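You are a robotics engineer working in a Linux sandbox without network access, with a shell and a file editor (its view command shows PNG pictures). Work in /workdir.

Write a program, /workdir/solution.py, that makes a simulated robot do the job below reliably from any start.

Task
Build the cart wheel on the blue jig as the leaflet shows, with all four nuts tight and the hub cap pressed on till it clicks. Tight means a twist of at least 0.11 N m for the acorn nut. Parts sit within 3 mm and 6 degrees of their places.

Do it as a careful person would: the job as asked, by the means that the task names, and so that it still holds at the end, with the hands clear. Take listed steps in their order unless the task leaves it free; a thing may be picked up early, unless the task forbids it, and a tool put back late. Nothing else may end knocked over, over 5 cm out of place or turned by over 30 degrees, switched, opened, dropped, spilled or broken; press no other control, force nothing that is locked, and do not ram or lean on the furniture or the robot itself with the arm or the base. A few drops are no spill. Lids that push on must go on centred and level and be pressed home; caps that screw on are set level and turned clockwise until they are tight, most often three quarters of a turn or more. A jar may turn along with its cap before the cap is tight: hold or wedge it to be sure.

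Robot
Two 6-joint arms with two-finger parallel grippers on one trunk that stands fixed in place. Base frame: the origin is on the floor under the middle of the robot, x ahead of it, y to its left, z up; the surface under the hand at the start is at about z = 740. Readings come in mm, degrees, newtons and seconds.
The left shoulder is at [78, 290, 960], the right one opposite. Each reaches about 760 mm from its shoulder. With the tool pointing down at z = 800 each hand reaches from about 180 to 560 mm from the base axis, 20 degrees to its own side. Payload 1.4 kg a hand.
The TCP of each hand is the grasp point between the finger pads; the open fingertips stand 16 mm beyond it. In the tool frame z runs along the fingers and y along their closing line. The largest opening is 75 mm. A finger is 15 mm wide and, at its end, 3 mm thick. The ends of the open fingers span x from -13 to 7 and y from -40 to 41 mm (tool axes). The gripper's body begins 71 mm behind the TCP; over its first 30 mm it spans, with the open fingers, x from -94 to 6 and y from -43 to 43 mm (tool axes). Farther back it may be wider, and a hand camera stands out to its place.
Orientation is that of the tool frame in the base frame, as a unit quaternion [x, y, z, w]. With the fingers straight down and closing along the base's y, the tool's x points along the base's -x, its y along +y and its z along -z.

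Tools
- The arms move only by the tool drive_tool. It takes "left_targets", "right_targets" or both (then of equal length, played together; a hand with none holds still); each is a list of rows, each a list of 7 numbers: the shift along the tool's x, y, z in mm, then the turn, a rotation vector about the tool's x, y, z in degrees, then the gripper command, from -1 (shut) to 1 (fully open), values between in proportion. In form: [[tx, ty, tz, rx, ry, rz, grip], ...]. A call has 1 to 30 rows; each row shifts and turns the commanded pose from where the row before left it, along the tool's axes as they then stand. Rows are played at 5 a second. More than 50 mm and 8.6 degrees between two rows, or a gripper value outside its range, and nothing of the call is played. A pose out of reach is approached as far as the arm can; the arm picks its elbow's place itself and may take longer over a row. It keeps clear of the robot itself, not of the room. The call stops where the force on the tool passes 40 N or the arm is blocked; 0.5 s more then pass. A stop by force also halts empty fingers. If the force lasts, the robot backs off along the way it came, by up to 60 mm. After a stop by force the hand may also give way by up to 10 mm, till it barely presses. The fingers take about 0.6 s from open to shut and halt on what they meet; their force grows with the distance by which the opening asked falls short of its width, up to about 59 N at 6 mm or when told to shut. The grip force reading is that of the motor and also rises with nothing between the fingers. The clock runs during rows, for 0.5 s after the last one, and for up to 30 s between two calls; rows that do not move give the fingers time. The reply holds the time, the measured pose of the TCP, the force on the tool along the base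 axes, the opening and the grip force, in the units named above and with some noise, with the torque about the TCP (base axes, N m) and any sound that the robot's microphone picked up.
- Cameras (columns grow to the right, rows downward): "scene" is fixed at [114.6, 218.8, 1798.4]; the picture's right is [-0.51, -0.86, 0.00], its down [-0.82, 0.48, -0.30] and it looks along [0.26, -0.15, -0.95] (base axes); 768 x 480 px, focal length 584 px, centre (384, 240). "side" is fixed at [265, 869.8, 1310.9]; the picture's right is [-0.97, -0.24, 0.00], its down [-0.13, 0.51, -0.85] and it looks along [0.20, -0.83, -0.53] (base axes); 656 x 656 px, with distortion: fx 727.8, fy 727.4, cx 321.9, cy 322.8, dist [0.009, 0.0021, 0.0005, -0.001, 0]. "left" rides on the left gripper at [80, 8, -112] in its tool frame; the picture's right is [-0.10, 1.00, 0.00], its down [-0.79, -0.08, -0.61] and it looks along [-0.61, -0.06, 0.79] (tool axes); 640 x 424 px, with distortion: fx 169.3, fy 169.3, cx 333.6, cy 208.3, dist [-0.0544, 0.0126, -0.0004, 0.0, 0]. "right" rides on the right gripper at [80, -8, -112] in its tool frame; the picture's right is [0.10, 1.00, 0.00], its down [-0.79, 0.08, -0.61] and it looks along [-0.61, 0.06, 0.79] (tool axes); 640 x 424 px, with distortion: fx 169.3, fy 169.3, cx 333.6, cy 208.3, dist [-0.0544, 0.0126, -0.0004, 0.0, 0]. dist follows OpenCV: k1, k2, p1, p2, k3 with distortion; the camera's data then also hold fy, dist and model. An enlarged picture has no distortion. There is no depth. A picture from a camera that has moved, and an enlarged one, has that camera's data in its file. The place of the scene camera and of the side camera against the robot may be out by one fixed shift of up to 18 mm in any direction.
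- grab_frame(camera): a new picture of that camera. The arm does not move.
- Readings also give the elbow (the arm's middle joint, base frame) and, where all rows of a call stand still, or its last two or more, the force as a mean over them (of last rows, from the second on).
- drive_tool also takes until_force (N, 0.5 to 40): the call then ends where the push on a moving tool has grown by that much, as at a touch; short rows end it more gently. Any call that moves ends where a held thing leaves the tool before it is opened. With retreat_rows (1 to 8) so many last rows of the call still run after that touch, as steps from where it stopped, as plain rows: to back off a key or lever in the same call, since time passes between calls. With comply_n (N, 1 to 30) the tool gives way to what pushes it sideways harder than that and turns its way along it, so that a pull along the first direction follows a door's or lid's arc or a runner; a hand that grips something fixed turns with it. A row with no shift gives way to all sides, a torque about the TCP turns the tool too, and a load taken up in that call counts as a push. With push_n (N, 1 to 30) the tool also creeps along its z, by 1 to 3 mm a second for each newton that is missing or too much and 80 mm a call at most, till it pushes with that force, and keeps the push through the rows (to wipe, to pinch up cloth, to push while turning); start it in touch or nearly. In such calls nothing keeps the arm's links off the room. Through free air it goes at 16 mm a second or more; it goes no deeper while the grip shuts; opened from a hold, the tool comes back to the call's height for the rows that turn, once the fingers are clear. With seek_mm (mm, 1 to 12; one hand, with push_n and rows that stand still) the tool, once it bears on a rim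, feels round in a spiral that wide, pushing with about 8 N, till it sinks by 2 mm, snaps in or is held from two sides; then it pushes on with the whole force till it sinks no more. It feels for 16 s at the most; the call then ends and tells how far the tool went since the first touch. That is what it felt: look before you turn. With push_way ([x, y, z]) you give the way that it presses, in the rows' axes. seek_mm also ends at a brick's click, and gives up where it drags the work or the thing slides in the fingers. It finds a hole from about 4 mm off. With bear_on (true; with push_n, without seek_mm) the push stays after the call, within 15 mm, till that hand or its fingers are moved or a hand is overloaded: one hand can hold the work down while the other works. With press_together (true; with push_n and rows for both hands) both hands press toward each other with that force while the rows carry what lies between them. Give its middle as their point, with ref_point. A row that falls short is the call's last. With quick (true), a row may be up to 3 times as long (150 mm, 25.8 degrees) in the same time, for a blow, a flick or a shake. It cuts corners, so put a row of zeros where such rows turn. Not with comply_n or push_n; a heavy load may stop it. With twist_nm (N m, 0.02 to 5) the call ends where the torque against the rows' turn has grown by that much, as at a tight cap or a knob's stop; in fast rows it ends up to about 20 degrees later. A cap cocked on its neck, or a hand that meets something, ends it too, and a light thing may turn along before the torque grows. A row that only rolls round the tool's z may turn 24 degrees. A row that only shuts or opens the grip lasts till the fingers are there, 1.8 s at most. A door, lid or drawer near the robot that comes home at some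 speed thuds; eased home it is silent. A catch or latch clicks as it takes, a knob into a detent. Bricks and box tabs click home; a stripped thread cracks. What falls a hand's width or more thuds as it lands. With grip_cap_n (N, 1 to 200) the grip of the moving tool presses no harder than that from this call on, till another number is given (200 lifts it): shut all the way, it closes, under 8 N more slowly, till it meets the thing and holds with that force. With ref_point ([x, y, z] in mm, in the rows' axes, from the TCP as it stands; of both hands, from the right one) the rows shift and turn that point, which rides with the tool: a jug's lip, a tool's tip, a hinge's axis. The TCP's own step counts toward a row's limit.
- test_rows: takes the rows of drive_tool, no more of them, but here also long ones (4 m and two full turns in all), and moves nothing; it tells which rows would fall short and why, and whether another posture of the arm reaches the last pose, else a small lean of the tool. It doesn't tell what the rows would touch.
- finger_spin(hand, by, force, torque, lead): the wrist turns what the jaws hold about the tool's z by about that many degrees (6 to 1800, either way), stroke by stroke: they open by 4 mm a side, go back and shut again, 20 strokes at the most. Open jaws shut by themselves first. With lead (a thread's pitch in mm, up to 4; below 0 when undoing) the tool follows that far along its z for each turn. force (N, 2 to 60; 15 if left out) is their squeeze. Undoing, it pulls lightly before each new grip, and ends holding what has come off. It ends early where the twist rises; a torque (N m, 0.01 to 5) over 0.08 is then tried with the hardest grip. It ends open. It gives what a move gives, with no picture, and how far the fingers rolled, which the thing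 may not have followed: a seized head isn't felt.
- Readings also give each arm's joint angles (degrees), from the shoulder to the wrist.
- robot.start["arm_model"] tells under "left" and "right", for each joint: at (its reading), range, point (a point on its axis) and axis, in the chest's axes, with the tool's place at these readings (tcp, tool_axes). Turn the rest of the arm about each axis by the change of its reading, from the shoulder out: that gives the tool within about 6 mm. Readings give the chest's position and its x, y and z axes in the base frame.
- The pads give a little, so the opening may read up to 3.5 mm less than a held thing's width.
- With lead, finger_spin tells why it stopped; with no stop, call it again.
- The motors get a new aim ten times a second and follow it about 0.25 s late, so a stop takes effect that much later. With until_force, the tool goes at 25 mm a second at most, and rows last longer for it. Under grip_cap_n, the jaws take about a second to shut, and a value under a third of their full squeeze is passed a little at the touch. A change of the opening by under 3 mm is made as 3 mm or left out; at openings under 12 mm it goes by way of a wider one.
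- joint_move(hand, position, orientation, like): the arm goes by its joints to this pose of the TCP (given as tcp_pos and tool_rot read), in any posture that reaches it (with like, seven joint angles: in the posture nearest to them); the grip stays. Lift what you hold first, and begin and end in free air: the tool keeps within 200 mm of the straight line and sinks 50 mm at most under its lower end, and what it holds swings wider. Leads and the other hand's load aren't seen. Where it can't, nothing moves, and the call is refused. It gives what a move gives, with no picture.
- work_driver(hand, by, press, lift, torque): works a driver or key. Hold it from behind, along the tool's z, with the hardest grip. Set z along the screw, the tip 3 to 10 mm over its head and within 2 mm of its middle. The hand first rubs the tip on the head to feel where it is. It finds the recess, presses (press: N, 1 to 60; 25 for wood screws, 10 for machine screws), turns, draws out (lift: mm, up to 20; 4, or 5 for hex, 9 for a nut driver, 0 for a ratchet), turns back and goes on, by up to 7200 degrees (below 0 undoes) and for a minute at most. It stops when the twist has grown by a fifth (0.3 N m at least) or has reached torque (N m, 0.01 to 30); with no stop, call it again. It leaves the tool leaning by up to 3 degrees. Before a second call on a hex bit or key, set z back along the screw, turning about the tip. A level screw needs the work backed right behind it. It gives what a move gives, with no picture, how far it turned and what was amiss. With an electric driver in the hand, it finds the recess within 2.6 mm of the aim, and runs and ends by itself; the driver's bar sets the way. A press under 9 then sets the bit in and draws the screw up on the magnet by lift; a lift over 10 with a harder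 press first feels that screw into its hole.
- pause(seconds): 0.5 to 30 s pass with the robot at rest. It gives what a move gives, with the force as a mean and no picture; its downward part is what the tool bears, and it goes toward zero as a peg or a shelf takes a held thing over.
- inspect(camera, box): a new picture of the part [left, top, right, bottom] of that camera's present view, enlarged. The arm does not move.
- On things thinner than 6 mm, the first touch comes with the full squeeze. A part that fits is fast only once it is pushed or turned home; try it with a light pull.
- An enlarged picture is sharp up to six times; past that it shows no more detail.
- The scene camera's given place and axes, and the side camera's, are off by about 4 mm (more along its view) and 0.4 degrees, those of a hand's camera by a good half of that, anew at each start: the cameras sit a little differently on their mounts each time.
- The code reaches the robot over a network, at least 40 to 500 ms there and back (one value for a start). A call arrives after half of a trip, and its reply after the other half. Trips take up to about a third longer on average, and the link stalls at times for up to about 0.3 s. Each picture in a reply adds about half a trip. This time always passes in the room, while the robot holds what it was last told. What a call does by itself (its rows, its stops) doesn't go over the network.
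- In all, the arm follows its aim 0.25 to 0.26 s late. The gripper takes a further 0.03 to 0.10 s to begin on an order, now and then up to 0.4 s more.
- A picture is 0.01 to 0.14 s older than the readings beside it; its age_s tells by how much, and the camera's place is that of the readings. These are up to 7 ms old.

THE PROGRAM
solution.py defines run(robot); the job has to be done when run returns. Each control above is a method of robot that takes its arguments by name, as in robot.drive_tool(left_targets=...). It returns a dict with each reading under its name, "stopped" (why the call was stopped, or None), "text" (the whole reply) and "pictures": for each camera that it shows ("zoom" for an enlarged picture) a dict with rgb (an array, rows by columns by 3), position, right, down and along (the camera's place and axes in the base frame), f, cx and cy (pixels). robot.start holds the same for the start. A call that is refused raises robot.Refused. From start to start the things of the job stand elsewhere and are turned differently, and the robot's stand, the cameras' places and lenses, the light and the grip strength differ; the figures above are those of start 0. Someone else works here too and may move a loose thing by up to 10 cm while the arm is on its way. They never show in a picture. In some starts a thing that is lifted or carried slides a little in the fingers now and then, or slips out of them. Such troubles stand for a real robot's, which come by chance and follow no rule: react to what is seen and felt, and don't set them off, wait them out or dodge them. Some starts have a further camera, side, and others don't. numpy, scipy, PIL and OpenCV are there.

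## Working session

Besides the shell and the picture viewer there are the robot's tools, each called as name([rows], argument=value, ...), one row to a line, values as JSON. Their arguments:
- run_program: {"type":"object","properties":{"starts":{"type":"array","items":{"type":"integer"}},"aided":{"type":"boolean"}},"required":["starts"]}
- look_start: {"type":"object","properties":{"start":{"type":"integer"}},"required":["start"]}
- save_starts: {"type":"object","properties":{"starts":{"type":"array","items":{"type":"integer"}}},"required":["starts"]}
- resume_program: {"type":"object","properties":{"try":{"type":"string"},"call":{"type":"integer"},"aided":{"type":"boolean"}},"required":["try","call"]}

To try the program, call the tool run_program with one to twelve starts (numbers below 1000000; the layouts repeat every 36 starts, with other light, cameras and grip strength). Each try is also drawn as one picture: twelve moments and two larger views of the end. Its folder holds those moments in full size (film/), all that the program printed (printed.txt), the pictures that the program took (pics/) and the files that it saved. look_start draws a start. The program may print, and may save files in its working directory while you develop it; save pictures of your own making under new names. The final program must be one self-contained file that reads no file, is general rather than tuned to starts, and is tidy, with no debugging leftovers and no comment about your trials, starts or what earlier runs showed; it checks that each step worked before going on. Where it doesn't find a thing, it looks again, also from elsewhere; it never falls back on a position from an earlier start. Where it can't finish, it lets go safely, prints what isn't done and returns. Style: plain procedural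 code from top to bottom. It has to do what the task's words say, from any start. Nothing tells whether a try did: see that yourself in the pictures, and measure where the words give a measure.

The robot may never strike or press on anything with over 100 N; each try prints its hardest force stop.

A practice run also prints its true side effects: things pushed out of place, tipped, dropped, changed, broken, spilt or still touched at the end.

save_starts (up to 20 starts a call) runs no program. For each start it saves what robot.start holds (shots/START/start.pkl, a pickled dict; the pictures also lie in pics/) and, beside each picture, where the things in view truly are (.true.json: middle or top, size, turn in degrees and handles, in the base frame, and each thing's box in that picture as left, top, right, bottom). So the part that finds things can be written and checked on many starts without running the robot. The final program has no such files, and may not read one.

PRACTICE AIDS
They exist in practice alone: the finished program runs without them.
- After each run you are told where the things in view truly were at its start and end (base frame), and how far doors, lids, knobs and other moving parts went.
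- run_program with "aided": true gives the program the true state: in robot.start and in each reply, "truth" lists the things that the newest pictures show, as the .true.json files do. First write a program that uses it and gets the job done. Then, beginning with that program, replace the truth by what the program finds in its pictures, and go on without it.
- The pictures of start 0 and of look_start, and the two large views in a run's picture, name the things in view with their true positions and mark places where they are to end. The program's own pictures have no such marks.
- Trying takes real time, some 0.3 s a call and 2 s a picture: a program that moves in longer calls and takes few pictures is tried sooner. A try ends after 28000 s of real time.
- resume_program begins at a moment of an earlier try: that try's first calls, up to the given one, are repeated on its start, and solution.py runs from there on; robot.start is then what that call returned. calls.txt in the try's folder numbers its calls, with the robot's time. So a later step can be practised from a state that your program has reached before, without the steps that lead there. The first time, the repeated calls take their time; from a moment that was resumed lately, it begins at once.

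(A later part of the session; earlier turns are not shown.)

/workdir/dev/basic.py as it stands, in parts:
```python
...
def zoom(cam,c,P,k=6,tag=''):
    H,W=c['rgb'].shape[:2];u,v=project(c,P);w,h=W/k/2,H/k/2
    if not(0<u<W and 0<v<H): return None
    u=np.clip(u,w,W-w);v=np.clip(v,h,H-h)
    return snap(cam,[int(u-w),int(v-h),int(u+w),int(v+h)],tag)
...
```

run_program(starts=[20,21,22,23,24,25,26,27,28,29,30,31])

```text
start 20: the program ran to its end; ended at 2552 s after 1690 calls; force stops 0; side effects: none; picture: runs/059_start20/film.png
truly, at the start (base frame, mm): red rim half middle [383.0, -204.0, 766.0], turned -86.0 degrees; white rim half middle [586.0, -218.0, 748.0], turned -86.0 degrees; ribbed cart tire middle [450.0, 279.0, 761.0], turned -88.0 degrees; flanged bearing middle [357.0, 463.0, 746.0], turned -104.0 degrees; flanged bearing middle [433.0, 423.0, 746.0], turned -18.0 degrees; brass spacer middle [613.0, 386.0, 754.0], turned -58.0 degrees; orange dust seal middle [387.0, -400.0, 744.0], turned -109.0 degrees; rim bolt middle [403.0, -12.0, 751.0], turned -106.0 degrees; yellow zinc washer middle [653.0, 254.0, 758.0], turned -110.0 degrees; rim bolt middle [389.0, 65.0, 751.0], turned -109.0 degrees; yellow zinc washer middle [639.0, 214.0, 758.0], turned -110.0 degrees; rim bolt middle [346.0, 74.0, 751.0], turned -72.0 degrees; yellow zinc washer middle [625.0, 175.0, 758.0], turned -110.0 degrees; rim bolt middle [436.0, -69.0, 751.0], turned -73.0 degrees; yellow zinc washer middle [611.0, 135.0, 758.0], turned -110.0 degrees; acorn nut middle [452.0, -315.0, 751.0], turned 25.0 degrees
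truly, at the end (base frame, mm): red rim half middle [510.0, 25.0, 778.0], turned -90.0 degrees; white rim half middle [511.0, 25.0, 793.0], turned -89.0 degrees; ribbed cart tire middle [510.0, 25.0, 776.0], turned -164.0 degrees; flanged bearing middle [510.0, 25.0, 760.0], turned -177.0 degrees; flanged bearing middle [510.0, 25.0, 801.0], turned -67.0 degrees; brass spacer middle [510.0, 25.0, 780.0], turned -97.0 degrees; orange dust seal middle [510.0, 25.0, 811.0], turned -62.0 degrees; rim bolt middle [482.0, -3.0, 788.0], turned -97.0 degrees; yellow zinc washer middle [482.0, 53.0, 789.0], turned -176.0 degrees; rim bolt middle [538.0, 53.0, 788.0], turned -93.0 degrees; yellow zinc washer middle [482.0, -3.0, 789.0], turned -149.0 degrees; rim bolt middle [538.0, -3.0, 788.0], turned -97.0 degrees; yellow zinc washer middle [538.0, 53.0, 789.0], turned -45.0 degrees; rim bolt middle [482.0, 53.0, 788.0], turned -95.0 degrees; yellow zinc washer middle [539.0, -4.0, 789.0], turned -118.0 degrees; acorn nut middle [538.0, 53.0, 802.0], turned 103.0 degrees
the upper bearing has slipped out of the fingers
The wheel is built.

start 21: the program ran to its end; ended at 2378 s after 1537 calls; force stops 0; side effects: none; picture: runs/059_start21/film.png
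truly, at the start (base frame, mm): red rim half middle [430.0, -199.0, 766.0], turned -91.0 degrees; white rim half middle [609.0, -184.0, 748.0], turned -74.0 degrees; ribbed cart tire middle [450.0, 285.0, 761.0], turned -90.0 degrees; flanged bearing middle [384.0, 438.0, 746.0], turned -80.0 degrees; flanged bearing middle [507.0, 447.0, 746.0], turned 25.0 degrees; brass spacer middle [561.0, 438.0, 754.0], turned -85.0 degrees; orange dust seal middle [437.0, -390.0, 744.0], turned -82.0 degrees; rim bolt middle [393.0, 7.0, 751.0], turned -78.0 degrees; yellow zinc washer middle [622.0, 323.0, 758.0], turned -80.0 degrees; rim bolt middle [343.0, 128.0, 751.0], turned -57.0 degrees; yellow zinc washer middle [630.0, 282.0, 758.0], turned -80.0 degrees; rim bolt middle [364.0, 61.0, 751.0], turned -70.0 degrees; yellow zinc washer middle [637.0, 240.0, 758.0], turned -80.0 degrees; rim bolt middle [348.0, -16.0, 751.0], turned -58.0 degrees; yellow zinc washer middle [645.0, 199.0, 758.0], turned -80.0 degrees; acorn nut middle [381.0, -304.0, 751.0], turned 0.0 degrees
truly, at the end (base frame, mm): red rim half middle [510.0, 25.0, 778.0], turned -90.0 degrees; white rim half middle [511.0, 25.0, 793.0], turned -89.0 degrees; ribbed cart tire middle [510.0, 25.0, 776.0], turned -110.0 degrees; flanged bearing middle [510.0, 25.0, 760.0], turned -151.0 degrees; flanged bearing middle [510.0, 25.0, 801.0], turned -26.0 degrees; brass spacer middle [510.0, 25.0, 780.0], turned -137.0 degrees; orange dust seal middle [510.0, 26.0, 812.0], turned -39.0 degrees; rim bolt middle [482.0, 53.0, 788.0], turned -98.0 degrees; yellow zinc washer middle [539.0, -4.0, 789.0], turned -74.0 degrees; rim bolt middle [538.0, -3.0, 788.0], turned -96.0 degrees; yellow zinc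 washer middle [538.0, 53.0, 789.0], turned -44.0 degrees; rim bolt middle [482.0, -3.0, 788.0], turned -97.0 degrees; yellow zinc washer middle [481.0, -4.0, 789.0], turned -54.0 degrees; rim bolt middle [538.0, 53.0, 788.0], turned -37.0 degrees; yellow zinc washer middle [482.0, 53.0, 789.0], turned -58.0 degrees; acorn nut middle [538.0, 53.0, 802.0], turned 66.0 degrees
The wheel is built.

start 22: the program ran to its end; ended at 2406 s after 1625 calls; force stops 0; side effects: none; picture: runs/059_start22/film.png
truly, at the start (base frame, mm): red rim half middle [381.0, -229.0, 766.0], turned -89.0 degrees; white rim half middle [591.0, -122.0, 748.0], turned -74.0 degrees; ribbed cart tire middle [438.0, 270.0, 761.0], turned -101.0 degrees; flanged bearing middle [346.0, 431.0, 746.0], turned -70.0 degrees; flanged bearing middle [555.0, 442.0, 746.0], turned -37.0 degrees; brass spacer middle [479.0, 474.0, 754.0], turned -89.0 degrees; orange dust seal middle [372.0, -373.0, 744.0], turned -114.0 degrees; rim bolt middle [326.0, 39.0, 751.0], turned -123.0 degrees; yellow zinc washer middle [661.0, 239.0, 758.0], turned -98.0 degrees; rim bolt middle [468.0, -73.0, 751.0], turned -76.0 degrees; yellow zinc washer middle [655.0, 197.0, 758.0], turned -98.0 degrees; rim bolt middle [402.0, 34.0, 751.0], turned -70.0 degrees; yellow zinc washer middle [649.0, 156.0, 758.0], turned -98.0 degrees; rim bolt middle [451.0, -128.0, 751.0], turned -76.0 degrees; yellow zinc washer middle [643.0, 114.0, 758.0], turned -98.0 degrees; acorn nut middle [481.0, -245.0, 751.0], turned -25.0 degrees
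truly, at the end (base frame, mm): red rim half middle [510.0, 25.0, 778.0], turned -91.0 degrees; white rim half middle [511.0, 25.0, 793.0], turned -89.0 degrees; ribbed cart tire middle [511.0, 25.0, 776.0], turned -94.0 degrees; flanged bearing middle [510.0, 25.0, 760.0], turned -146.0 degrees; flanged bearing middle [510.0, 25.0, 801.0], turned -88.0 degrees; brass spacer middle [510.0, 25.0, 780.0], turned -146.0 degrees; orange dust seal middle [510.0, 25.0, 811.0], turned -68.0 degrees; rim bolt middle [538.0, -3.0, 788.0], turned -157.0 degrees; yellow zinc washer middle [482.0, 54.0, 789.0], turned -75.0 degrees; rim bolt middle [482.0, 53.0, 788.0], turned -98.0 degrees; yellow zinc washer middle [482.0, -3.0, 789.0], turned -30.0 degrees; rim bolt middle [538.0, 53.0, 788.0], turned -94.0 degrees; yellow zinc washer middle [538.0, 53.0, 789.0], turned -38.0 degrees; rim bolt middle [482.0, -3.0, 788.0], turned -97.0 degrees; yellow zinc washer middle [539.0, -4.0, 789.0], turned -67.0 degrees; acorn nut middle [538.0, 53.0, 802.0], turned 44.0 degrees
The wheel is built.

start 23: the program ran to its end; ended at 2460 s after 1544 calls; force stops 0; side effects: none; picture: runs/059_start23/film.png
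truly, at the start (base frame, mm): red rim half middle [392.0, -182.0, 766.0], turned -94.0 degrees; white rim half middle [591.0, -200.0, 748.0], turned -96.0 degrees; ribbed cart tire middle [457.0, 269.0, 761.0], turned -92.0 degrees; flanged bearing middle [363.0, 420.0, 746.0], turned -90.0 degrees; flanged bearing middle [453.0, 412.0, 746.0], turned -4.0 degrees; brass spacer middle [584.0, 415.0, 754.0], turned -120.0 degrees; orange dust seal middle [364.0, -300.0, 744.0], turned -54.0 degrees; rim bolt middle [371.0, 108.0, 751.0], turned -65.0 degrees; yellow zinc washer middle [627.0, 226.0, 758.0], turned -90.0 degrees; rim bolt middle [324.0, -30.0, 751.0], turned -77.0 degrees; yellow zinc washer middle [627.0, 184.0, 758.0], turned -90.0 degrees; rim bolt middle [385.0, 42.0, 751.0], turned -91.0 degrees; yellow zinc washer middle [627.0, 142.0, 758.0], turned -90.0 degrees; rim bolt middle [339.0, 62.0, 751.0], turned -92.0 degrees; yellow zinc washer middle [626.0, 100.0, 758.0], turned -90.0 degrees; acorn nut middle [467.0, -290.0, 751.0], turned -16.0 degrees
truly, at the end (base frame, mm): red rim half middle [511.0, 25.0, 778.0], turned -91.0 degrees; white rim half middle [511.0, 25.0, 793.0], turned -90.0 degrees; ribbed cart tire middle [510.0, 25.0, 776.0], turned -85.0 degrees; flanged bearing middle [510.0, 25.0, 760.0], turned -154.0 degrees; flanged bearing middle [510.0, 25.0, 801.0], turned -1.0 degrees; brass spacer middle [510.0, 25.0, 780.0], turned -161.0 degrees; orange dust seal middle [510.0, 25.0, 811.0], turned -19.0 degrees; rim bolt middle [482.0, -3.0, 788.0], turned -98.0 degrees; yellow zinc washer middle [482.0, 53.0, 789.0], turned -52.0 degrees; rim bolt middle [538.0, -3.0, 788.0], turned -97.0 degrees; yellow zinc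 washer middle [482.0, -4.0, 789.0], turned -107.0 degrees; rim bolt middle [482.0, 53.0, 788.0], turned -98.0 degrees; yellow zinc washer middle [538.0, -4.0, 789.0], turned -56.0 degrees; rim bolt middle [538.0, 53.0, 788.0], turned -88.0 degrees; yellow zinc washer middle [538.0, 53.0, 789.0], turned -42.0 degrees; acorn nut middle [538.0, -3.0, 802.0], turned 66.0 degrees
The wheel is built.

start 24: the program ran to its end; ended at 2455 s after 1685 calls; force stops 0; side effects: none; picture: runs/059_start24/film.png
truly, at the start (base frame, mm): red rim half middle [426.0, -166.0, 766.0], turned -88.0 degrees; white rim half middle [597.0, -190.0, 748.0], turned -97.0 degrees; ribbed cart tire middle [468.0, 265.0, 761.0], turned -85.0 degrees; flanged bearing middle [333.0, 433.0, 746.0], turned -78.0 degrees; flanged bearing middle [532.0, 415.0, 746.0], turned -8.0 degrees; brass spacer middle [607.0, 456.0, 754.0], turned -86.0 degrees; orange dust seal middle [373.0, -341.0, 744.0], turned -102.0 degrees; rim bolt middle [363.0, 124.0, 751.0], turned -109.0 degrees; yellow zinc washer middle [641.0, 235.0, 758.0], turned -100.0 degrees; rim bolt middle [336.0, 34.0, 751.0], turned -99.0 degrees; yellow zinc washer middle [634.0, 193.0, 758.0], turned -100.0 degrees; rim bolt middle [390.0, 1.0, 751.0], turned -103.0 degrees; yellow zinc washer middle [627.0, 152.0, 758.0], turned -100.0 degrees; rim bolt middle [318.0, -68.0, 751.0], turned -106.0 degrees; yellow zinc washer middle [620.0, 110.0, 758.0], turned -100.0 degrees; acorn nut middle [419.0, -342.0, 751.0], turned 1.0 degrees
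truly, at the end (base frame, mm): red rim half middle [510.0, 25.0, 778.0], turned -90.0 degrees; white rim half middle [511.0, 25.0, 793.0], turned -90.0 degrees; ribbed cart tire middle [511.0, 25.0, 776.0], turned -85.0 degrees; flanged bearing middle [510.0, 25.0, 760.0], turned -154.0 degrees; flanged bearing middle [510.0, 25.0, 801.0], turned -64.0 degrees; brass spacer middle [510.0, 25.0, 780.0], turned -133.0 degrees; orange dust seal middle [510.0, 25.0, 811.0], turned -64.0 degrees; rim bolt middle [482.0, -3.0, 788.0], turned -98.0 degrees; yellow zinc washer middle [482.0, 54.0, 789.0], turned -170.0 degrees; rim bolt middle [538.0, 53.0, 788.0], turned -94.0 degrees; yellow zinc washer middle [482.0, -3.0, 789.0], turned -23.0 degrees; rim bolt middle [482.0, 53.0, 788.0], turned -98.0 degrees; yellow zinc washer middle [538.0, 53.0, 789.0], turned -86.0 degrees; rim bolt middle [538.0, -3.0, 788.0], turned -97.0 degrees; yellow zinc washer middle [538.0, -3.0, 789.0], turned -73.0 degrees; acorn nut middle [538.0, 53.0, 802.0], turned 105.0 degrees
the white rim half is not to be seen in the fingers
the washer has slipped out of the fingers
The wheel is built.

start 25: the program ran to its end; ended at 2615 s after 1449 calls; force stops 0; side effects: none; picture: runs/059_start25/film.png
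truly, at the start (base frame, mm): 
truly, at the end (base frame, mm): red rim half middle [510.0, 25.0, 778.0], turned -90.0 degrees; white rim half middle [511.0, 25.0, 793.0], turned -90.0 degrees; ribbed cart tire middle [511.0, 26.0, 776.0], turned -115.0 degrees; flanged bearing middle [510.0, 25.0, 760.0], turned -150.0 degrees; flanged bearing middle [510.0, 25.0, 801.0], turned -90.0 degrees; brass spacer middle [510.0, 25.0, 780.0], turned -165.0 degrees; orange dust seal middle [510.0, 26.0, 811.0], turned -49.0 degrees; rim bolt middle [482.0, 53.0, 788.0], turned -99.0 degrees; yellow zinc washer middle [539.0, -4.0, 789.0], turned -30.0 degrees; rim bolt middle [538.0, -3.0, 788.0], turned -97.0 degrees; yellow zinc washer middle [538.0, 53.0, 789.0], turned -22.0 degrees; rim bolt middle [538.0, 53.0, 788.0], turned -97.0 degrees; yellow zinc washer middle [482.0, -4.0, 789.0], turned -37.0 degrees; rim bolt middle [482.0, -3.0, 788.0], turned -38.0 degrees; yellow zinc washer middle [482.0, 54.0, 789.0], turned -57.0 degrees; acorn nut middle [538.0, -3.0, 802.0], turned 123.0 degrees
The wheel is built.

start 26: the program ran to its end; ended at 2441 s after 1607 calls; force stops 0; side effects: none; picture: runs/059_start26/film.png
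truly, at the start (base frame, mm): 
truly, at the end (base frame, mm): red rim half middle [510.0, 25.0, 778.0], turned -91.0 degrees; white rim half middle [510.0, 25.0, 793.0], turned -89.0 degrees; ribbed cart tire middle [510.0, 25.0, 776.0], turned -98.0 degrees; flanged bearing middle [510.0, 25.0, 760.0], turned -137.0 degrees; flanged bearing middle [510.0, 25.0, 801.0], turned -18.0 degrees; brass spacer middle [510.0, 25.0, 780.0], turned -98.0 degrees; orange dust seal middle [510.0, 25.0, 811.0], turned -41.0 degrees; rim bolt middle [538.0, 53.0, 788.0], turned -97.0 degrees; yellow zinc washer middle [538.0, -3.0, 789.0], turned -31.0 degrees; rim bolt middle [482.0, -3.0, 788.0], turned -98.0 degrees; yellow zinc washer middle [538.0, 53.0, 789.0], turned -44.0 degrees; rim bolt middle [538.0, -3.0, 788.0], turned -97.0 degrees; yellow zinc washer middle [482.0, -3.0, 789.0], turned -18.0 degrees; rim bolt middle [482.0, 53.0, 788.0], turned -98.0 degrees; yellow zinc washer middle [482.0, 53.0, 789.0], turned -52.0 degrees; acorn nut middle [538.0, -3.0, 802.0], turned 146.0 degrees
The wheel is built.

start 27: the program ran to its end; ended at 2266 s after 1460 calls; force stops 0; side effects: none; picture: runs/059_start27/film.png
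truly, at the start (base frame, mm): red rim half middle [419.0, -229.0, 766.0], turned -99.0 degrees; white rim half middle [615.0, -227.0, 748.0], turned -92.0 degrees; ribbed cart tire middle [434.0, 260.0, 761.0], turned -81.0 degrees; flanged bearing middle [358.0, 420.0, 746.0], turned -114.0 degrees; flanged bearing middle [459.0, 420.0, 746.0], turned 15.0 degrees; brass spacer middle [549.0, 422.0, 754.0], turned -108.0 degrees; orange dust seal middle [464.0, -421.0, 744.0], turned -104.0 degrees; rim bolt middle [388.0, 113.0, 751.0], turned -108.0 degrees; yellow zinc washer middle [601.0, 292.0, 758.0], turned -72.0 degrees; rim bolt middle [418.0, -28.0, 751.0], turned -126.0 degrees; yellow zinc washer middle [614.0, 252.0, 758.0], turned -72.0 degrees; rim bolt middle [404.0, 13.0, 751.0], turned -101.0 degrees; yellow zinc washer middle [626.0, 212.0, 758.0], turned -72.0 degrees; rim bolt middle [406.0, -118.0, 751.0], turned -108.0 degrees; yellow zinc washer middle [639.0, 172.0, 758.0], turned -72.0 degrees; acorn nut middle [414.0, -366.0, 751.0], turned -5.0 degrees
truly, at the end (base frame, mm): red rim half middle [510.0, 25.0, 778.0], turned -90.0 degrees; white rim half middle [511.0, 25.0, 793.0], turned -89.0 degrees; ribbed cart tire middle [511.0, 25.0, 776.0], turned -91.0 degrees; flanged bearing middle [510.0, 25.0, 760.0], turned 176.0 degrees; flanged bearing middle [510.0, 25.0, 801.0], turned -36.0 degrees; brass spacer middle [510.0, 25.0, 780.0], turned -153.0 degrees; orange dust seal middle [511.0, 25.0, 811.0], turned -44.0 degrees; rim bolt middle [538.0, -3.0, 788.0], turned -157.0 degrees; yellow zinc washer middle [538.0, -4.0, 789.0], turned -71.0 degrees; rim bolt middle [482.0, 53.0, 788.0], turned -96.0 degrees; yellow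 zinc washer middle [539.0, 53.0, 789.0], turned -63.0 degrees; rim bolt middle [538.0, 53.0, 788.0], turned -95.0 degrees; yellow zinc washer middle [481.0, -3.0, 789.0], turned -3.0 degrees; rim bolt middle [482.0, -3.0, 788.0], turned -98.0 degrees; yellow zinc washer middle [481.0, 53.0, 789.0], turned -55.0 degrees; acorn nut middle [538.0, 53.0, 802.0], turned 123.0 degrees
The wheel is built.

start 28: the program ran to its end; ended at 2419 s after 1404 calls; force stops 0; side effects: none; picture: runs/059_start28/film.png
truly, at the start (base frame, mm): red rim half middle [423.0, -168.0, 766.0], turned -99.0 degrees; white rim half middle [637.0, -239.0, 748.0], turned -100.0 degrees; ribbed cart tire middle [436.0, 269.0, 761.0], turned -97.0 degrees; flanged bearing middle [431.0, 484.0, 746.0], turned -71.0 degrees; flanged bearing middle [389.0, 426.0, 746.0], turned 24.0 degrees; brass spacer middle [490.0, 432.0, 754.0], turned -118.0 degrees; orange dust seal middle [329.0, -319.0, 744.0], turned -74.0 degrees; rim bolt middle [410.0, 95.0, 751.0], turned -104.0 degrees; yellow zinc washer middle [591.0, 325.0, 758.0], turned -80.0 degrees; rim bolt middle [335.0, 122.0, 751.0], turned -103.0 degrees; yellow zinc washer middle [598.0, 284.0, 758.0], turned -80.0 degrees; rim bolt middle [369.0, 54.0, 751.0], turned -111.0 degrees; yellow zinc washer middle [605.0, 242.0, 758.0], turned -80.0 degrees; rim bolt middle [335.0, -6.0, 751.0], turned -102.0 degrees; yellow zinc washer middle [612.0, 201.0, 758.0], turned -80.0 degrees; acorn nut middle [432.0, -285.0, 751.0], turned 12.0 degrees
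truly, at the end (base frame, mm): red rim half middle [510.0, 25.0, 778.0], turned -90.0 degrees; white rim half middle [511.0, 25.0, 793.0], turned -89.0 degrees; ribbed cart tire middle [510.0, 25.0, 776.0], turned -126.0 degrees; flanged bearing middle [510.0, 25.0, 760.0], turned -144.0 degrees; flanged bearing middle [510.0, 25.0, 801.0], turned -30.0 degrees; brass spacer middle [510.0, 25.0, 780.0], turned -165.0 degrees; orange dust seal middle [510.0, 25.0, 811.0], turned -35.0 degrees; rim bolt middle [482.0, 53.0, 788.0], turned -158.0 degrees; yellow zinc washer middle [538.0, -4.0, 789.0], turned -33.0 degrees; rim bolt middle [538.0, 53.0, 788.0], turned -96.0 degrees; yellow zinc washer middle [538.0, 53.0, 789.0], turned 6.0 degrees; rim bolt middle [482.0, -3.0, 788.0], turned -98.0 degrees; yellow zinc washer middle [482.0, -4.0, 789.0], turned -55.0 degrees; rim bolt middle [538.0, -3.0, 788.0], turned -97.0 degrees; yellow zinc washer middle [482.0, 53.0, 789.0], turned -51.0 degrees; acorn nut middle [482.0, -3.0, 802.0], turned 127.0 degrees
The wheel is built.

start 29: the program ran to its end; ended at 2600 s after 1574 calls; force stops 0; side effects: none; picture: runs/059_start29/film.png
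truly, at the start (base frame, mm): 
truly, at the end (base frame, mm): red rim half middle [510.0, 25.0, 778.0], turned -91.0 degrees; white rim half middle [511.0, 25.0, 793.0], turned -90.0 degrees; ribbed cart tire middle [510.0, 25.0, 776.0], turned -168.0 degrees; flanged bearing middle [510.0, 25.0, 760.0], turned -129.0 degrees; flanged bearing middle [510.0, 25.0, 801.0], turned -37.0 degrees; brass spacer middle [510.0, 25.0, 780.0], turned -109.0 degrees; orange dust seal middle [510.0, 26.0, 811.0], turned -31.0 degrees; rim bolt middle [538.0, 53.0, 788.0], turned -93.0 degrees; yellow zinc washer middle [538.0, 53.0, 789.0], turned -87.0 degrees; rim bolt middle [482.0, 53.0, 788.0], turned -96.0 degrees; yellow zinc washer middle [481.0, -3.0, 789.0], turned -23.0 degrees; rim bolt middle [482.0, -3.0, 788.0], turned -98.0 degrees; yellow zinc washer middle [482.0, 54.0, 789.0], turned -67.0 degrees; rim bolt middle [538.0, -3.0, 788.0], turned -97.0 degrees; yellow zinc washer middle [538.0, -4.0, 789.0], turned -79.0 degrees; acorn nut middle [482.0, -3.0, 802.0], turned 95.0 degrees
The wheel is built.

start 30: the program ran to its end; ended at 2276 s after 1477 calls; force stops 0; side effects: none; picture: runs/059_start30/film.png
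truly, at the start (base frame, mm): red rim half middle [400.0, -189.0, 766.0], turned -86.0 degrees; white rim half middle [620.0, -185.0, 748.0], turned -91.0 degrees; ribbed cart tire middle [432.0, 258.0, 761.0], turned -94.0 degrees; flanged bearing middle [380.0, 436.0, 746.0], turned -85.0 degrees; flanged bearing middle [481.0, 421.0, 746.0], turned -29.0 degrees; brass spacer middle [628.0, 453.0, 754.0], turned -54.0 degrees; orange dust seal middle [361.0, -319.0, 744.0], turned -78.0 degrees; rim bolt middle [347.0, 89.0, 751.0], turned -116.0 degrees; yellow zinc washer middle [598.0, 314.0, 758.0], turned -59.0 degrees; rim bolt middle [420.0, -76.0, 751.0], turned -99.0 degrees; yellow zinc washer middle [620.0, 278.0, 758.0], turned -59.0 degrees; rim bolt middle [418.0, -15.0, 751.0], turned -113.0 degrees; yellow zinc washer middle [641.0, 243.0, 758.0], turned -59.0 degrees; rim bolt middle [386.0, 66.0, 751.0], turned -117.0 degrees; yellow zinc washer middle [663.0, 207.0, 758.0], turned -59.0 degrees; acorn nut middle [494.0, -289.0, 751.0], turned 34.0 degrees
truly, at the end (base frame, mm): red rim half middle [510.0, 25.0, 778.0], turned -90.0 degrees; white rim half middle [511.0, 25.0, 793.0], turned -89.0 degrees; ribbed cart tire middle [510.0, 26.0, 776.0], turned -101.0 degrees; flanged bearing middle [510.0, 25.0, 760.0], turned -154.0 degrees; flanged bearing middle [510.0, 25.0, 801.0], turned -82.0 degrees; brass spacer middle [510.0, 25.0, 780.0], turned -105.0 degrees; orange dust seal middle [510.0, 25.0, 811.0], turned -39.0 degrees; rim bolt middle [538.0, -3.0, 788.0], turned -97.0 degrees; yellow zinc washer middle [539.0, -4.0, 789.0], turned -66.0 degrees; rim bolt middle [482.0, 53.0, 788.0], turned -98.0 degrees; yellow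 zinc washer middle [538.0, 53.0, 789.0], turned -23.0 degrees; rim bolt middle [482.0, -3.0, 788.0], turned -98.0 degrees; yellow zinc washer middle [482.0, -4.0, 789.0], turned -1.0 degrees; rim bolt middle [538.0, 53.0, 788.0], turned -93.0 degrees; yellow zinc washer middle [482.0, 54.0, 789.0], turned -33.0 degrees; acorn nut middle [482.0, -3.0, 802.0], turned 152.0 degrees
the red rim half has slipped out of the fingers
The wheel is built.

start 31: the program ran to its end; ended at 2473 s after 1481 calls; force stops 0; side effects: none; picture: runs/059_start31/film.png
truly, at the start (base frame, mm): red rim half middle [405.0, -218.0, 766.0], turned -91.0 degrees; white rim half middle [567.0, -144.0, 748.0], turned -89.0 degrees; ribbed cart tire middle [463.0, 256.0, 761.0], turned -96.0 degrees; flanged bearing middle [385.0, 415.0, 746.0], turned -80.0 degrees; flanged bearing middle [471.0, 470.0, 746.0], turned 0.0 degrees; brass spacer middle [529.0, 454.0, 754.0], turned -112.0 degrees; orange dust seal middle [409.0, -342.0, 744.0], turned -109.0 degrees; rim bolt middle [398.0, -2.0, 751.0], turned -84.0 degrees; yellow zinc washer middle [627.0, 224.0, 758.0], turned -87.0 degrees; rim bolt middle [411.0, 78.0, 751.0], turned -99.0 degrees; yellow zinc washer middle [629.0, 182.0, 758.0], turned -87.0 degrees; rim bolt middle [316.0, 29.0, 751.0], turned -88.0 degrees; yellow zinc washer middle [631.0, 140.0, 758.0], turned -87.0 degrees; rim bolt middle [412.0, -76.0, 751.0], turned -85.0 degrees; yellow zinc washer middle [633.0, 98.0, 758.0], turned -87.0 degrees; acorn nut middle [528.0, -298.0, 751.0], turned -25.0 degrees
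truly, at the end (base frame, mm): red rim half middle [510.0, 25.0, 778.0], turned -91.0 degrees; white rim half middle [511.0, 25.0, 793.0], turned -89.0 degrees; ribbed cart tire middle [510.0, 25.0, 776.0], turned -152.0 degrees; flanged bearing middle [510.0, 25.0, 760.0], turned -146.0 degrees; flanged bearing middle [510.0, 25.0, 801.0], turned -59.0 degrees; brass spacer middle [510.0, 25.0, 780.0], turned -163.0 degrees; orange dust seal middle [511.0, 25.0, 811.0], turned -65.0 degrees; rim bolt middle [538.0, 53.0, 788.0], turned -95.0 degrees; yellow zinc washer middle [539.0, -4.0, 789.0], turned -30.0 degrees; rim bolt middle [482.0, -3.0, 788.0], turned -97.0 degrees; yellow zinc washer middle [538.0, 53.0, 789.0], turned 2.0 degrees; rim bolt middle [538.0, -3.0, 788.0], turned -97.0 degrees; yellow zinc washer middle [481.0, -3.0, 789.0], turned -35.0 degrees; rim bolt middle [482.0, 53.0, 788.0], turned -98.0 degrees; yellow zinc washer middle [482.0, 53.0, 789.0], turned -55.0 degrees; acorn nut middle [482.0, -3.0, 802.0], turned 85.0 degrees
The wheel is built.
```

```bash
cd /workdir; md5sum solution.py; ls runs/059_start20 runs/059_start20/film; tail -12 runs/059_start20/calls.txt | cut -c1-260; ls runs/059_start20/pics | tail -4; grep -c . runs/059_start20/calls.txt; grep -ihE "snap|click|crack|thud" runs/059_start2[0-4]/*.txt | cut -c1-200 | head
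```

```text
2b7321e8f953f648434e618877b007b4  solution.py
runs/059_start20:
calls.txt
film
film.png
pics
printed.txt
solution.py

runs/059_start20/film:
00_0s.png
01_54s.png
02_136s.png
03_214s.png
04_422s.png
05_645s.png
06_887s.png
07_1094s.png
08_1496s.png
09_1845s.png
10_2390s.png
11_2552s.png
1679 2529.5 s drive_tool
1680 2530.6 s drive_tool
1681 2532.4 s drive_tool
1682 2534.6 s drive_tool
1683 2536.8 s drive_tool
1684 2539.1 s drive_tool
1685 2541.1 s drive_tool
1686 2543.0 s drive_tool
1687 2543.1 s inspect
1688 2543.3 s inspect
1689 2547.2 s drive_tool
1690 2551.9 s drive_tool
993_zoom.json
993_zoom.png
994_zoom.json
994_zoom.png
1690
```

```bash
cd /workdir && python - <<'EOF'
import cv2,glob,numpy as np,re
ims=[]
for n in range(20,32):
    fs=sorted(glob.glob(f'runs/059_start{n}/pics/*zoom.png'),key=lambda f:int(re.findall(r'(\d+)_zoom',f)[0]))[-2:]
    for f in fs:
        im=cv2.resize(cv2.imread(f),(320,212))[::-1,::-1].copy(); cv2.putText(im,f'{n}',(3,16),0,.6,(0,255,255),2); ims.append(im)
cv2.imwrite('v/a.png',np.vstack([np.hstack(ims[i:i+6]) for i in range(0,len(ims),6)]))
EOF
```

```text
(no output)
```

View /workdir/v/a.png

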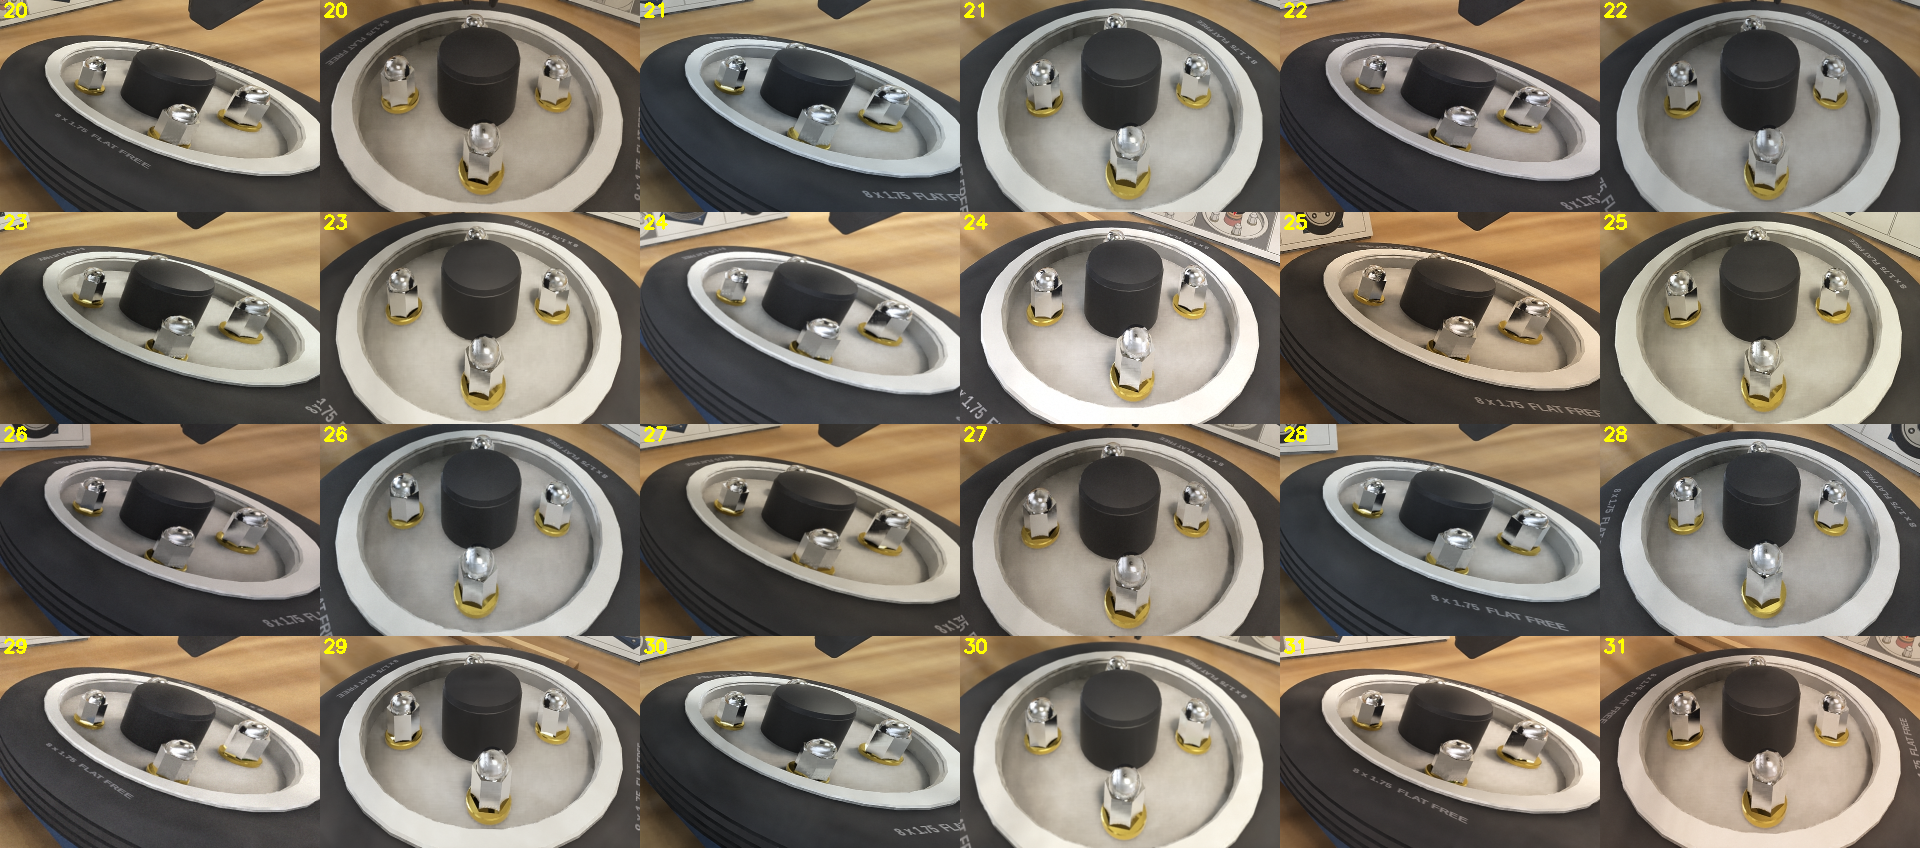

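```bash
cd /workdir; md5sum solution.py; ls; ls -d tries/* 2>/dev/null | tail -15
```

```text
2b7321e8f953f648434e618877b007b4  solution.py
__pycache__
build.sh
dev
final.sh
lg
pics
runs
sheet.py
shots
solution.py
src
st
start0
v
```

```bash
cd /workdir; grep -n "snap\|click\|The wheel is built\|tight" solution.py | head -50; tail -120 solution.py
```

```text
1837:        if part['kind'] == 'cap' and clicked():
1844:def clicked():
1845:    return any('snap' in sound or 'click' in sound for sound in world['heard'])
1864:        if seated(part) and (part['kind'] != 'cap' or clicked()):
1925:def tighten(nut):
1960:    raise Trouble('a nut does not get tight')
2100:            tighten(part)
2164:    print('Not done: ' + ', '.join(kind for kind, _ in steps) if steps else 'The wheel is built.')
    survey(near, kind)


def seat_of(kind, stud):
    return world['jig']['pose'] @ pose(rz(30 if kind == 'bolt' else 0), (*stud, SEATS[kind].height))


def next_part(kind, stud):
    """A loose part of that kind, with its seat: one that lies on the wheel, or else the nearest."""
    for _ in range(3):
        parts = [thing for thing in world['loose'] if upright(thing['kind']) == kind]
        if parts:
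            part = min(parts, key=lambda thing: (thing['pose'][2, 3] < TABLE + 30, thing['pose'][0, 3]))
            part['seat'] = seat_of(kind, stud)
            return part
        search(kind, world['jig']['pose'][:3, 3])
    raise Trouble(f'no {kind} was found')


def check_washer(stud):
    """Looks whether the washer still lies on that stud, and builds it in again if it is found anywhere else."""
    seat = seat_of('washer', stud)
    washers = [thing for thing in world['built'] if thing['kind'] == 'washer']
    washer = min(washers, key=lambda thing: norm(offset(thing, seat)[:2]))
    for hand in SIDE:
        watch(hand)

    def in_place(_):
        return washer['match'] > 0.6 and seated(washer)
    seen = sight_surely(washer, 8, in_place) and in_place(washer)
    if not seen:
        forget(washer)
        search('washer', seat[:3, 3])
        if 'washer' not in missing():
            return build_in('washer', stud)
        print('A washer is not to be seen.')
        world['built'].append(washer)
    count_in(washer)


def build_in(kind, stud):
    """Builds one part in, and does again what has not worked."""
    part, world['heard'] = None, []
    for _ in range(10):
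        if kind == 'nut' and not part:
            check_washer(stud)
        part = part or next_part(kind, stud)
        if not bring(part):
            forget(part)
            search(kind, part['pose'][:3, 3])
            part = None
            continue
        if kind in PRESSES:
            press_home(part)
        if part.get('started'):
            tighten(part)
        if seated(part):
            count_in(part)
            return
    raise Trouble(f'the {kind} does not get onto its seat')


def fetch_washers():
    """Lays those washers on the open table which the wheel, once built, would put out of reach."""
    wheel = [thing_of(kind, seat_of(kind, (0, 0))) for kind in ('tyre', 'white rim half', 'upper bearing')]
    for _ in range(7):
        washers = [thing for thing in world['loose'] if thing['kind'] == 'washer']
        for washer in washers:
            washer['seat'] = seat_of('washer', STUDS[0])
        shut_in = [washer for washer in washers if best_grasp(washer, wheel)[0] < best_grasp(washer, [])[0] - 3]
        if not shut_in:
            return
        washer = shut_in[0]
        try:
            if take(washer):
                put_back(washer)
        except Slip:
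            open_hand(washer)
        forget(washer)
        survey(washer['pose'][:3, 3], 'washer')


# ---------------------------------------------------------------- the job

MIDST = [(0, 0)]
LEAFLET = [(kind, stud) for kind, studs in (
    ('bolt', STUDS), ('lower bearing', MIDST), ('spacer', MIDST), ('red rim half', MIDST), ('upper bearing', MIDST),
    ('tyre', MIDST), ('white rim half', MIDST), ('washer', STUDS), ('nut', STUDS), ('seal', MIDST), ('cap', MIDST),
) for stud in studs]


def clear_away():
    """Sets down what is still held, and takes both hands out of the way."""
    for hand, arm in arms.items():
        if arm['held']:
            put_back(arm['held'])
        elif arm['width'] < 45 and hand_pose(hand)[2, 3] < TABLE + 100:
            relax(hand, arm['width'] + 8)
    for hand in SIDE:
        park(hand)


def run(robot):
    steps = list(LEAFLET)
    wake(robot)
    try:
        get_ready()
        survey()
        find_rail()
        fetch_washers()
        while steps:
            build_in(*steps[0])
            steps.pop(0)
    except (Trouble, robot.Refused) as trouble:
        print(f'Stopped: {trouble}.')
    try:
        clear_away()
    except (Trouble, robot.Refused) as trouble:
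        print(f'The hands are not clear: {trouble}.')
    print('Not done: ' + ', '.join(kind for kind, _ in steps) if steps else 'The wheel is built.')
```

run_program(starts=[32,33,34,35])

```text
start 32: the program ran to its end; ended at 2337 s after 1445 calls; force stops 0; side effects: none; picture: runs/060_start32/film.png
truly, at the start (base frame, mm): 
truly, at the end (base frame, mm): red rim half middle [510.0, 25.0, 778.0], turned -90.0 degrees; white rim half middle [511.0, 25.0, 793.0], turned -89.0 degrees; ribbed cart tire middle [510.0, 26.0, 776.0], turned -54.0 degrees; flanged bearing middle [510.0, 25.0, 760.0], turned -142.0 degrees; flanged bearing middle [510.0, 25.0, 801.0], turned -45.0 degrees; brass spacer middle [510.0, 25.0, 780.0], turned -145.0 degrees; orange dust seal middle [511.0, 25.0, 811.0], turned -40.0 degrees; rim bolt middle [482.0, 53.0, 788.0], turned -98.0 degrees; yellow zinc washer middle [539.0, -4.0, 789.0], turned -32.0 degrees; rim bolt middle [538.0, -3.0, 788.0], turned -97.0 degrees; yellow zinc washer middle [481.0, 53.0, 789.0], turned -65.0 degrees; rim bolt middle [538.0, 53.0, 788.0], turned -34.0 degrees; yellow zinc washer middle [538.0, 53.0, 789.0], turned -43.0 degrees; rim bolt middle [482.0, -3.0, 788.0], turned -158.0 degrees; yellow zinc washer middle [482.0, -4.0, 789.0], turned -127.0 degrees; acorn nut middle [482.0, -3.0, 802.0], turned 147.0 degrees
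the tyre hangs askew in the fingers
The wheel is built.

start 33: the program ran to its end; ended at 1390 s after 1110 calls; force stops 0; side effects: none; picture: runs/060_start33/film.png
truly, at the start (base frame, mm): red rim half middle [400.0, -210.0, 766.0], turned -73.0 degrees; white rim half middle [663.0, -220.0, 748.0], turned -98.0 degrees; ribbed cart tire middle [459.0, 257.0, 761.0], turned -100.0 degrees; flanged bearing middle [417.0, 484.0, 746.0], turned -89.0 degrees; flanged bearing middle [411.0, 432.0, 746.0], turned 4.0 degrees; brass spacer middle [571.0, 475.0, 754.0], turned -112.0 degrees; orange dust seal middle [430.0, -399.0, 744.0], turned -89.0 degrees; rim bolt middle [416.0, 34.0, 751.0], turned -74.0 degrees; yellow zinc washer middle [710.0, 225.0, 758.0], turned -115.0 degrees; rim bolt middle [338.0, 104.0, 751.0], turned -97.0 degrees; yellow zinc washer middle [692.0, 186.0, 758.0], turned -115.0 degrees; rim bolt middle [481.0, -89.0, 751.0], turned -117.0 degrees; yellow zinc washer middle [675.0, 148.0, 758.0], turned -115.0 degrees; rim bolt middle [377.0, -56.0, 751.0], turned -89.0 degrees; yellow zinc washer middle [657.0, 110.0, 758.0], turned -115.0 degrees; acorn nut middle [426.0, -327.0, 751.0], turned -31.0 degrees
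truly, at the end (base frame, mm): red rim half middle [510.0, 24.0, 778.0], turned -90.0 degrees; white rim half middle [509.0, 25.0, 793.0], turned -90.0 degrees; ribbed cart tire middle [509.0, 25.0, 776.0], turned -97.0 degrees; flanged bearing middle [510.0, 25.0, 760.0], turned -170.0 degrees; flanged bearing middle [510.0, 25.0, 801.0], turned -47.0 degrees; brass spacer middle [510.0, 25.0, 780.0], turned -159.0 degrees; orange dust seal middle [430.0, -399.0, 744.0], turned -89.0 degrees; rim bolt middle [481.0, -3.0, 788.0], turned -90.0 degrees; yellow zinc washer middle [703.0, 228.0, 755.0], turned -108.0 degrees; rim bolt middle [538.0, -3.0, 788.0], turned -90.0 degrees; yellow zinc washer middle [537.0, -3.0, 789.0], turned 155.0 degrees; rim bolt middle [481.0, 53.0, 788.0], turned -90.0 degrees; yellow zinc washer middle [537.0, 54.0, 789.0], turned -153.0 degrees; rim bolt middle [538.0, 53.0, 788.0], turned -30.0 degrees; yellow zinc washer middle [481.0, -3.0, 789.0], turned -73.0 degrees; acorn nut middle [426.0, -327.0, 751.0], turned -31.0 degrees
the red rim half does not go into its place
Stopped: no washer was found.
Not done: washer, nut, nut, nut, nut, seal, cap

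start 34: the program ran to its end; ended at 2503 s after 1678 calls; force stops 0; side effects: none; picture: runs/060_start34/film.png
truly, at the start (base frame, mm): red rim half middle [420.0, -176.0, 766.0], turned -79.0 degrees; white rim half middle [590.0, -210.0, 748.0], turned -90.0 degrees; ribbed cart tire middle [458.0, 270.0, 761.0], turned -100.0 degrees; flanged bearing middle [356.0, 452.0, 746.0], turned -63.0 degrees; flanged bearing middle [495.0, 468.0, 746.0], turned -17.0 degrees; brass spacer middle [630.0, 400.0, 754.0], turned -100.0 degrees; orange dust seal middle [472.0, -308.0, 744.0], turned -86.0 degrees; rim bolt middle [428.0, 121.0, 751.0], turned -81.0 degrees; yellow zinc washer middle [652.0, 314.0, 758.0], turned -87.0 degrees; rim bolt middle [404.0, 62.0, 751.0], turned -86.0 degrees; yellow zinc washer middle [655.0, 272.0, 758.0], turned -87.0 degrees; rim bolt middle [418.0, -50.0, 751.0], turned -113.0 degrees; yellow zinc washer middle [657.0, 230.0, 758.0], turned -87.0 degrees; rim bolt middle [334.0, 1.0, 751.0], turned -124.0 degrees; yellow zinc washer middle [660.0, 188.0, 758.0], turned -87.0 degrees; acorn nut middle [406.0, -302.0, 751.0], turned -23.0 degrees
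truly, at the end (base frame, mm): red rim half middle [510.0, 25.0, 778.0], turned -91.0 degrees; white rim half middle [510.0, 25.0, 793.0], turned -89.0 degrees; ribbed cart tire middle [510.0, 25.0, 776.0], turned -97.0 degrees; flanged bearing middle [510.0, 25.0, 760.0], turned -139.0 degrees; flanged bearing middle [510.0, 25.0, 801.0], turned -73.0 degrees; brass spacer middle [510.0, 25.0, 780.0], turned -145.0 degrees; orange dust seal middle [510.0, 26.0, 811.0], turned -46.0 degrees; rim bolt middle [482.0, 53.0, 788.0], turned -38.0 degrees; yellow zinc washer middle [538.0, -4.0, 789.0], turned -79.0 degrees; rim bolt middle [538.0, 53.0, 788.0], turned -92.0 degrees; yellow zinc washer middle [538.0, 53.0, 789.0], turned -42.0 degrees; rim bolt middle [482.0, -3.0, 788.0], turned -98.0 degrees; yellow zinc washer middle [482.0, 53.0, 789.0], turned -66.0 degrees; rim bolt middle [538.0, -3.0, 788.0], turned -157.0 degrees; yellow zinc washer middle [481.0, -4.0, 789.0], turned -25.0 degrees; acorn nut middle [538.0, 53.0, 802.0], turned 46.0 degrees
Stopped: no cap was found.
Not done: cap

start 35: the program ran to its end; ended at 2279 s after 1546 calls; force stops 0; side effects: none; picture: runs/060_start35/film.png
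truly, at the start (base frame, mm): red rim half middle [408.0, -180.0, 766.0], turned -87.0 degrees; white rim half middle [604.0, -162.0, 748.0], turned -91.0 degrees; ribbed cart tire middle [458.0, 263.0, 761.0], turned -78.0 degrees; flanged bearing middle [385.0, 454.0, 746.0], turned -102.0 degrees; flanged bearing middle [471.0, 428.0, 746.0], turned -14.0 degrees; brass spacer middle [583.0, 450.0, 754.0], turned -57.0 degrees; orange dust seal middle [348.0, -295.0, 744.0], turned -75.0 degrees; rim bolt middle [330.0, 91.0, 751.0], turned -70.0 degrees; yellow zinc washer middle [647.0, 246.0, 758.0], turned -92.0 degrees; rim bolt middle [436.0, -72.0, 751.0], turned -72.0 degrees; yellow zinc washer middle [646.0, 204.0, 758.0], turned -92.0 degrees; rim bolt middle [407.0, 114.0, 751.0], turned -96.0 degrees; yellow zinc washer middle [644.0, 162.0, 758.0], turned -92.0 degrees; rim bolt middle [412.0, 55.0, 751.0], turned -103.0 degrees; yellow zinc washer middle [643.0, 120.0, 758.0], turned -92.0 degrees; acorn nut middle [396.0, -299.0, 751.0], turned -25.0 degrees
truly, at the end (base frame, mm): red rim half middle [510.0, 25.0, 778.0], turned -90.0 degrees; white rim half middle [511.0, 25.0, 793.0], turned -89.0 degrees; ribbed cart tire middle [511.0, 25.0, 776.0], turned -143.0 degrees; flanged bearing middle [510.0, 25.0, 760.0], turned -171.0 degrees; flanged bearing middle [510.0, 25.0, 801.0], turned -64.0 degrees; brass spacer middle [510.0, 25.0, 780.0], turned -102.0 degrees; orange dust seal middle [511.0, 25.0, 811.0], turned -40.0 degrees; rim bolt middle [538.0, -3.0, 788.0], turned -97.0 degrees; yellow zinc washer middle [482.0, 54.0, 789.0], turned -57.0 degrees; rim bolt middle [482.0, 53.0, 788.0], turned -98.0 degrees; yellow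 zinc washer middle [482.0, -3.0, 789.0], turned -22.0 degrees; rim bolt middle [538.0, 53.0, 788.0], turned -97.0 degrees; yellow zinc washer middle [538.0, 53.0, 789.0], turned -40.0 degrees; rim bolt middle [482.0, -3.0, 788.0], turned -158.0 degrees; yellow zinc washer middle [538.0, -4.0, 789.0], turned -67.0 degrees; acorn nut middle [538.0, -3.0, 802.0], turned 63.0 degrees
The wheel is built.
```

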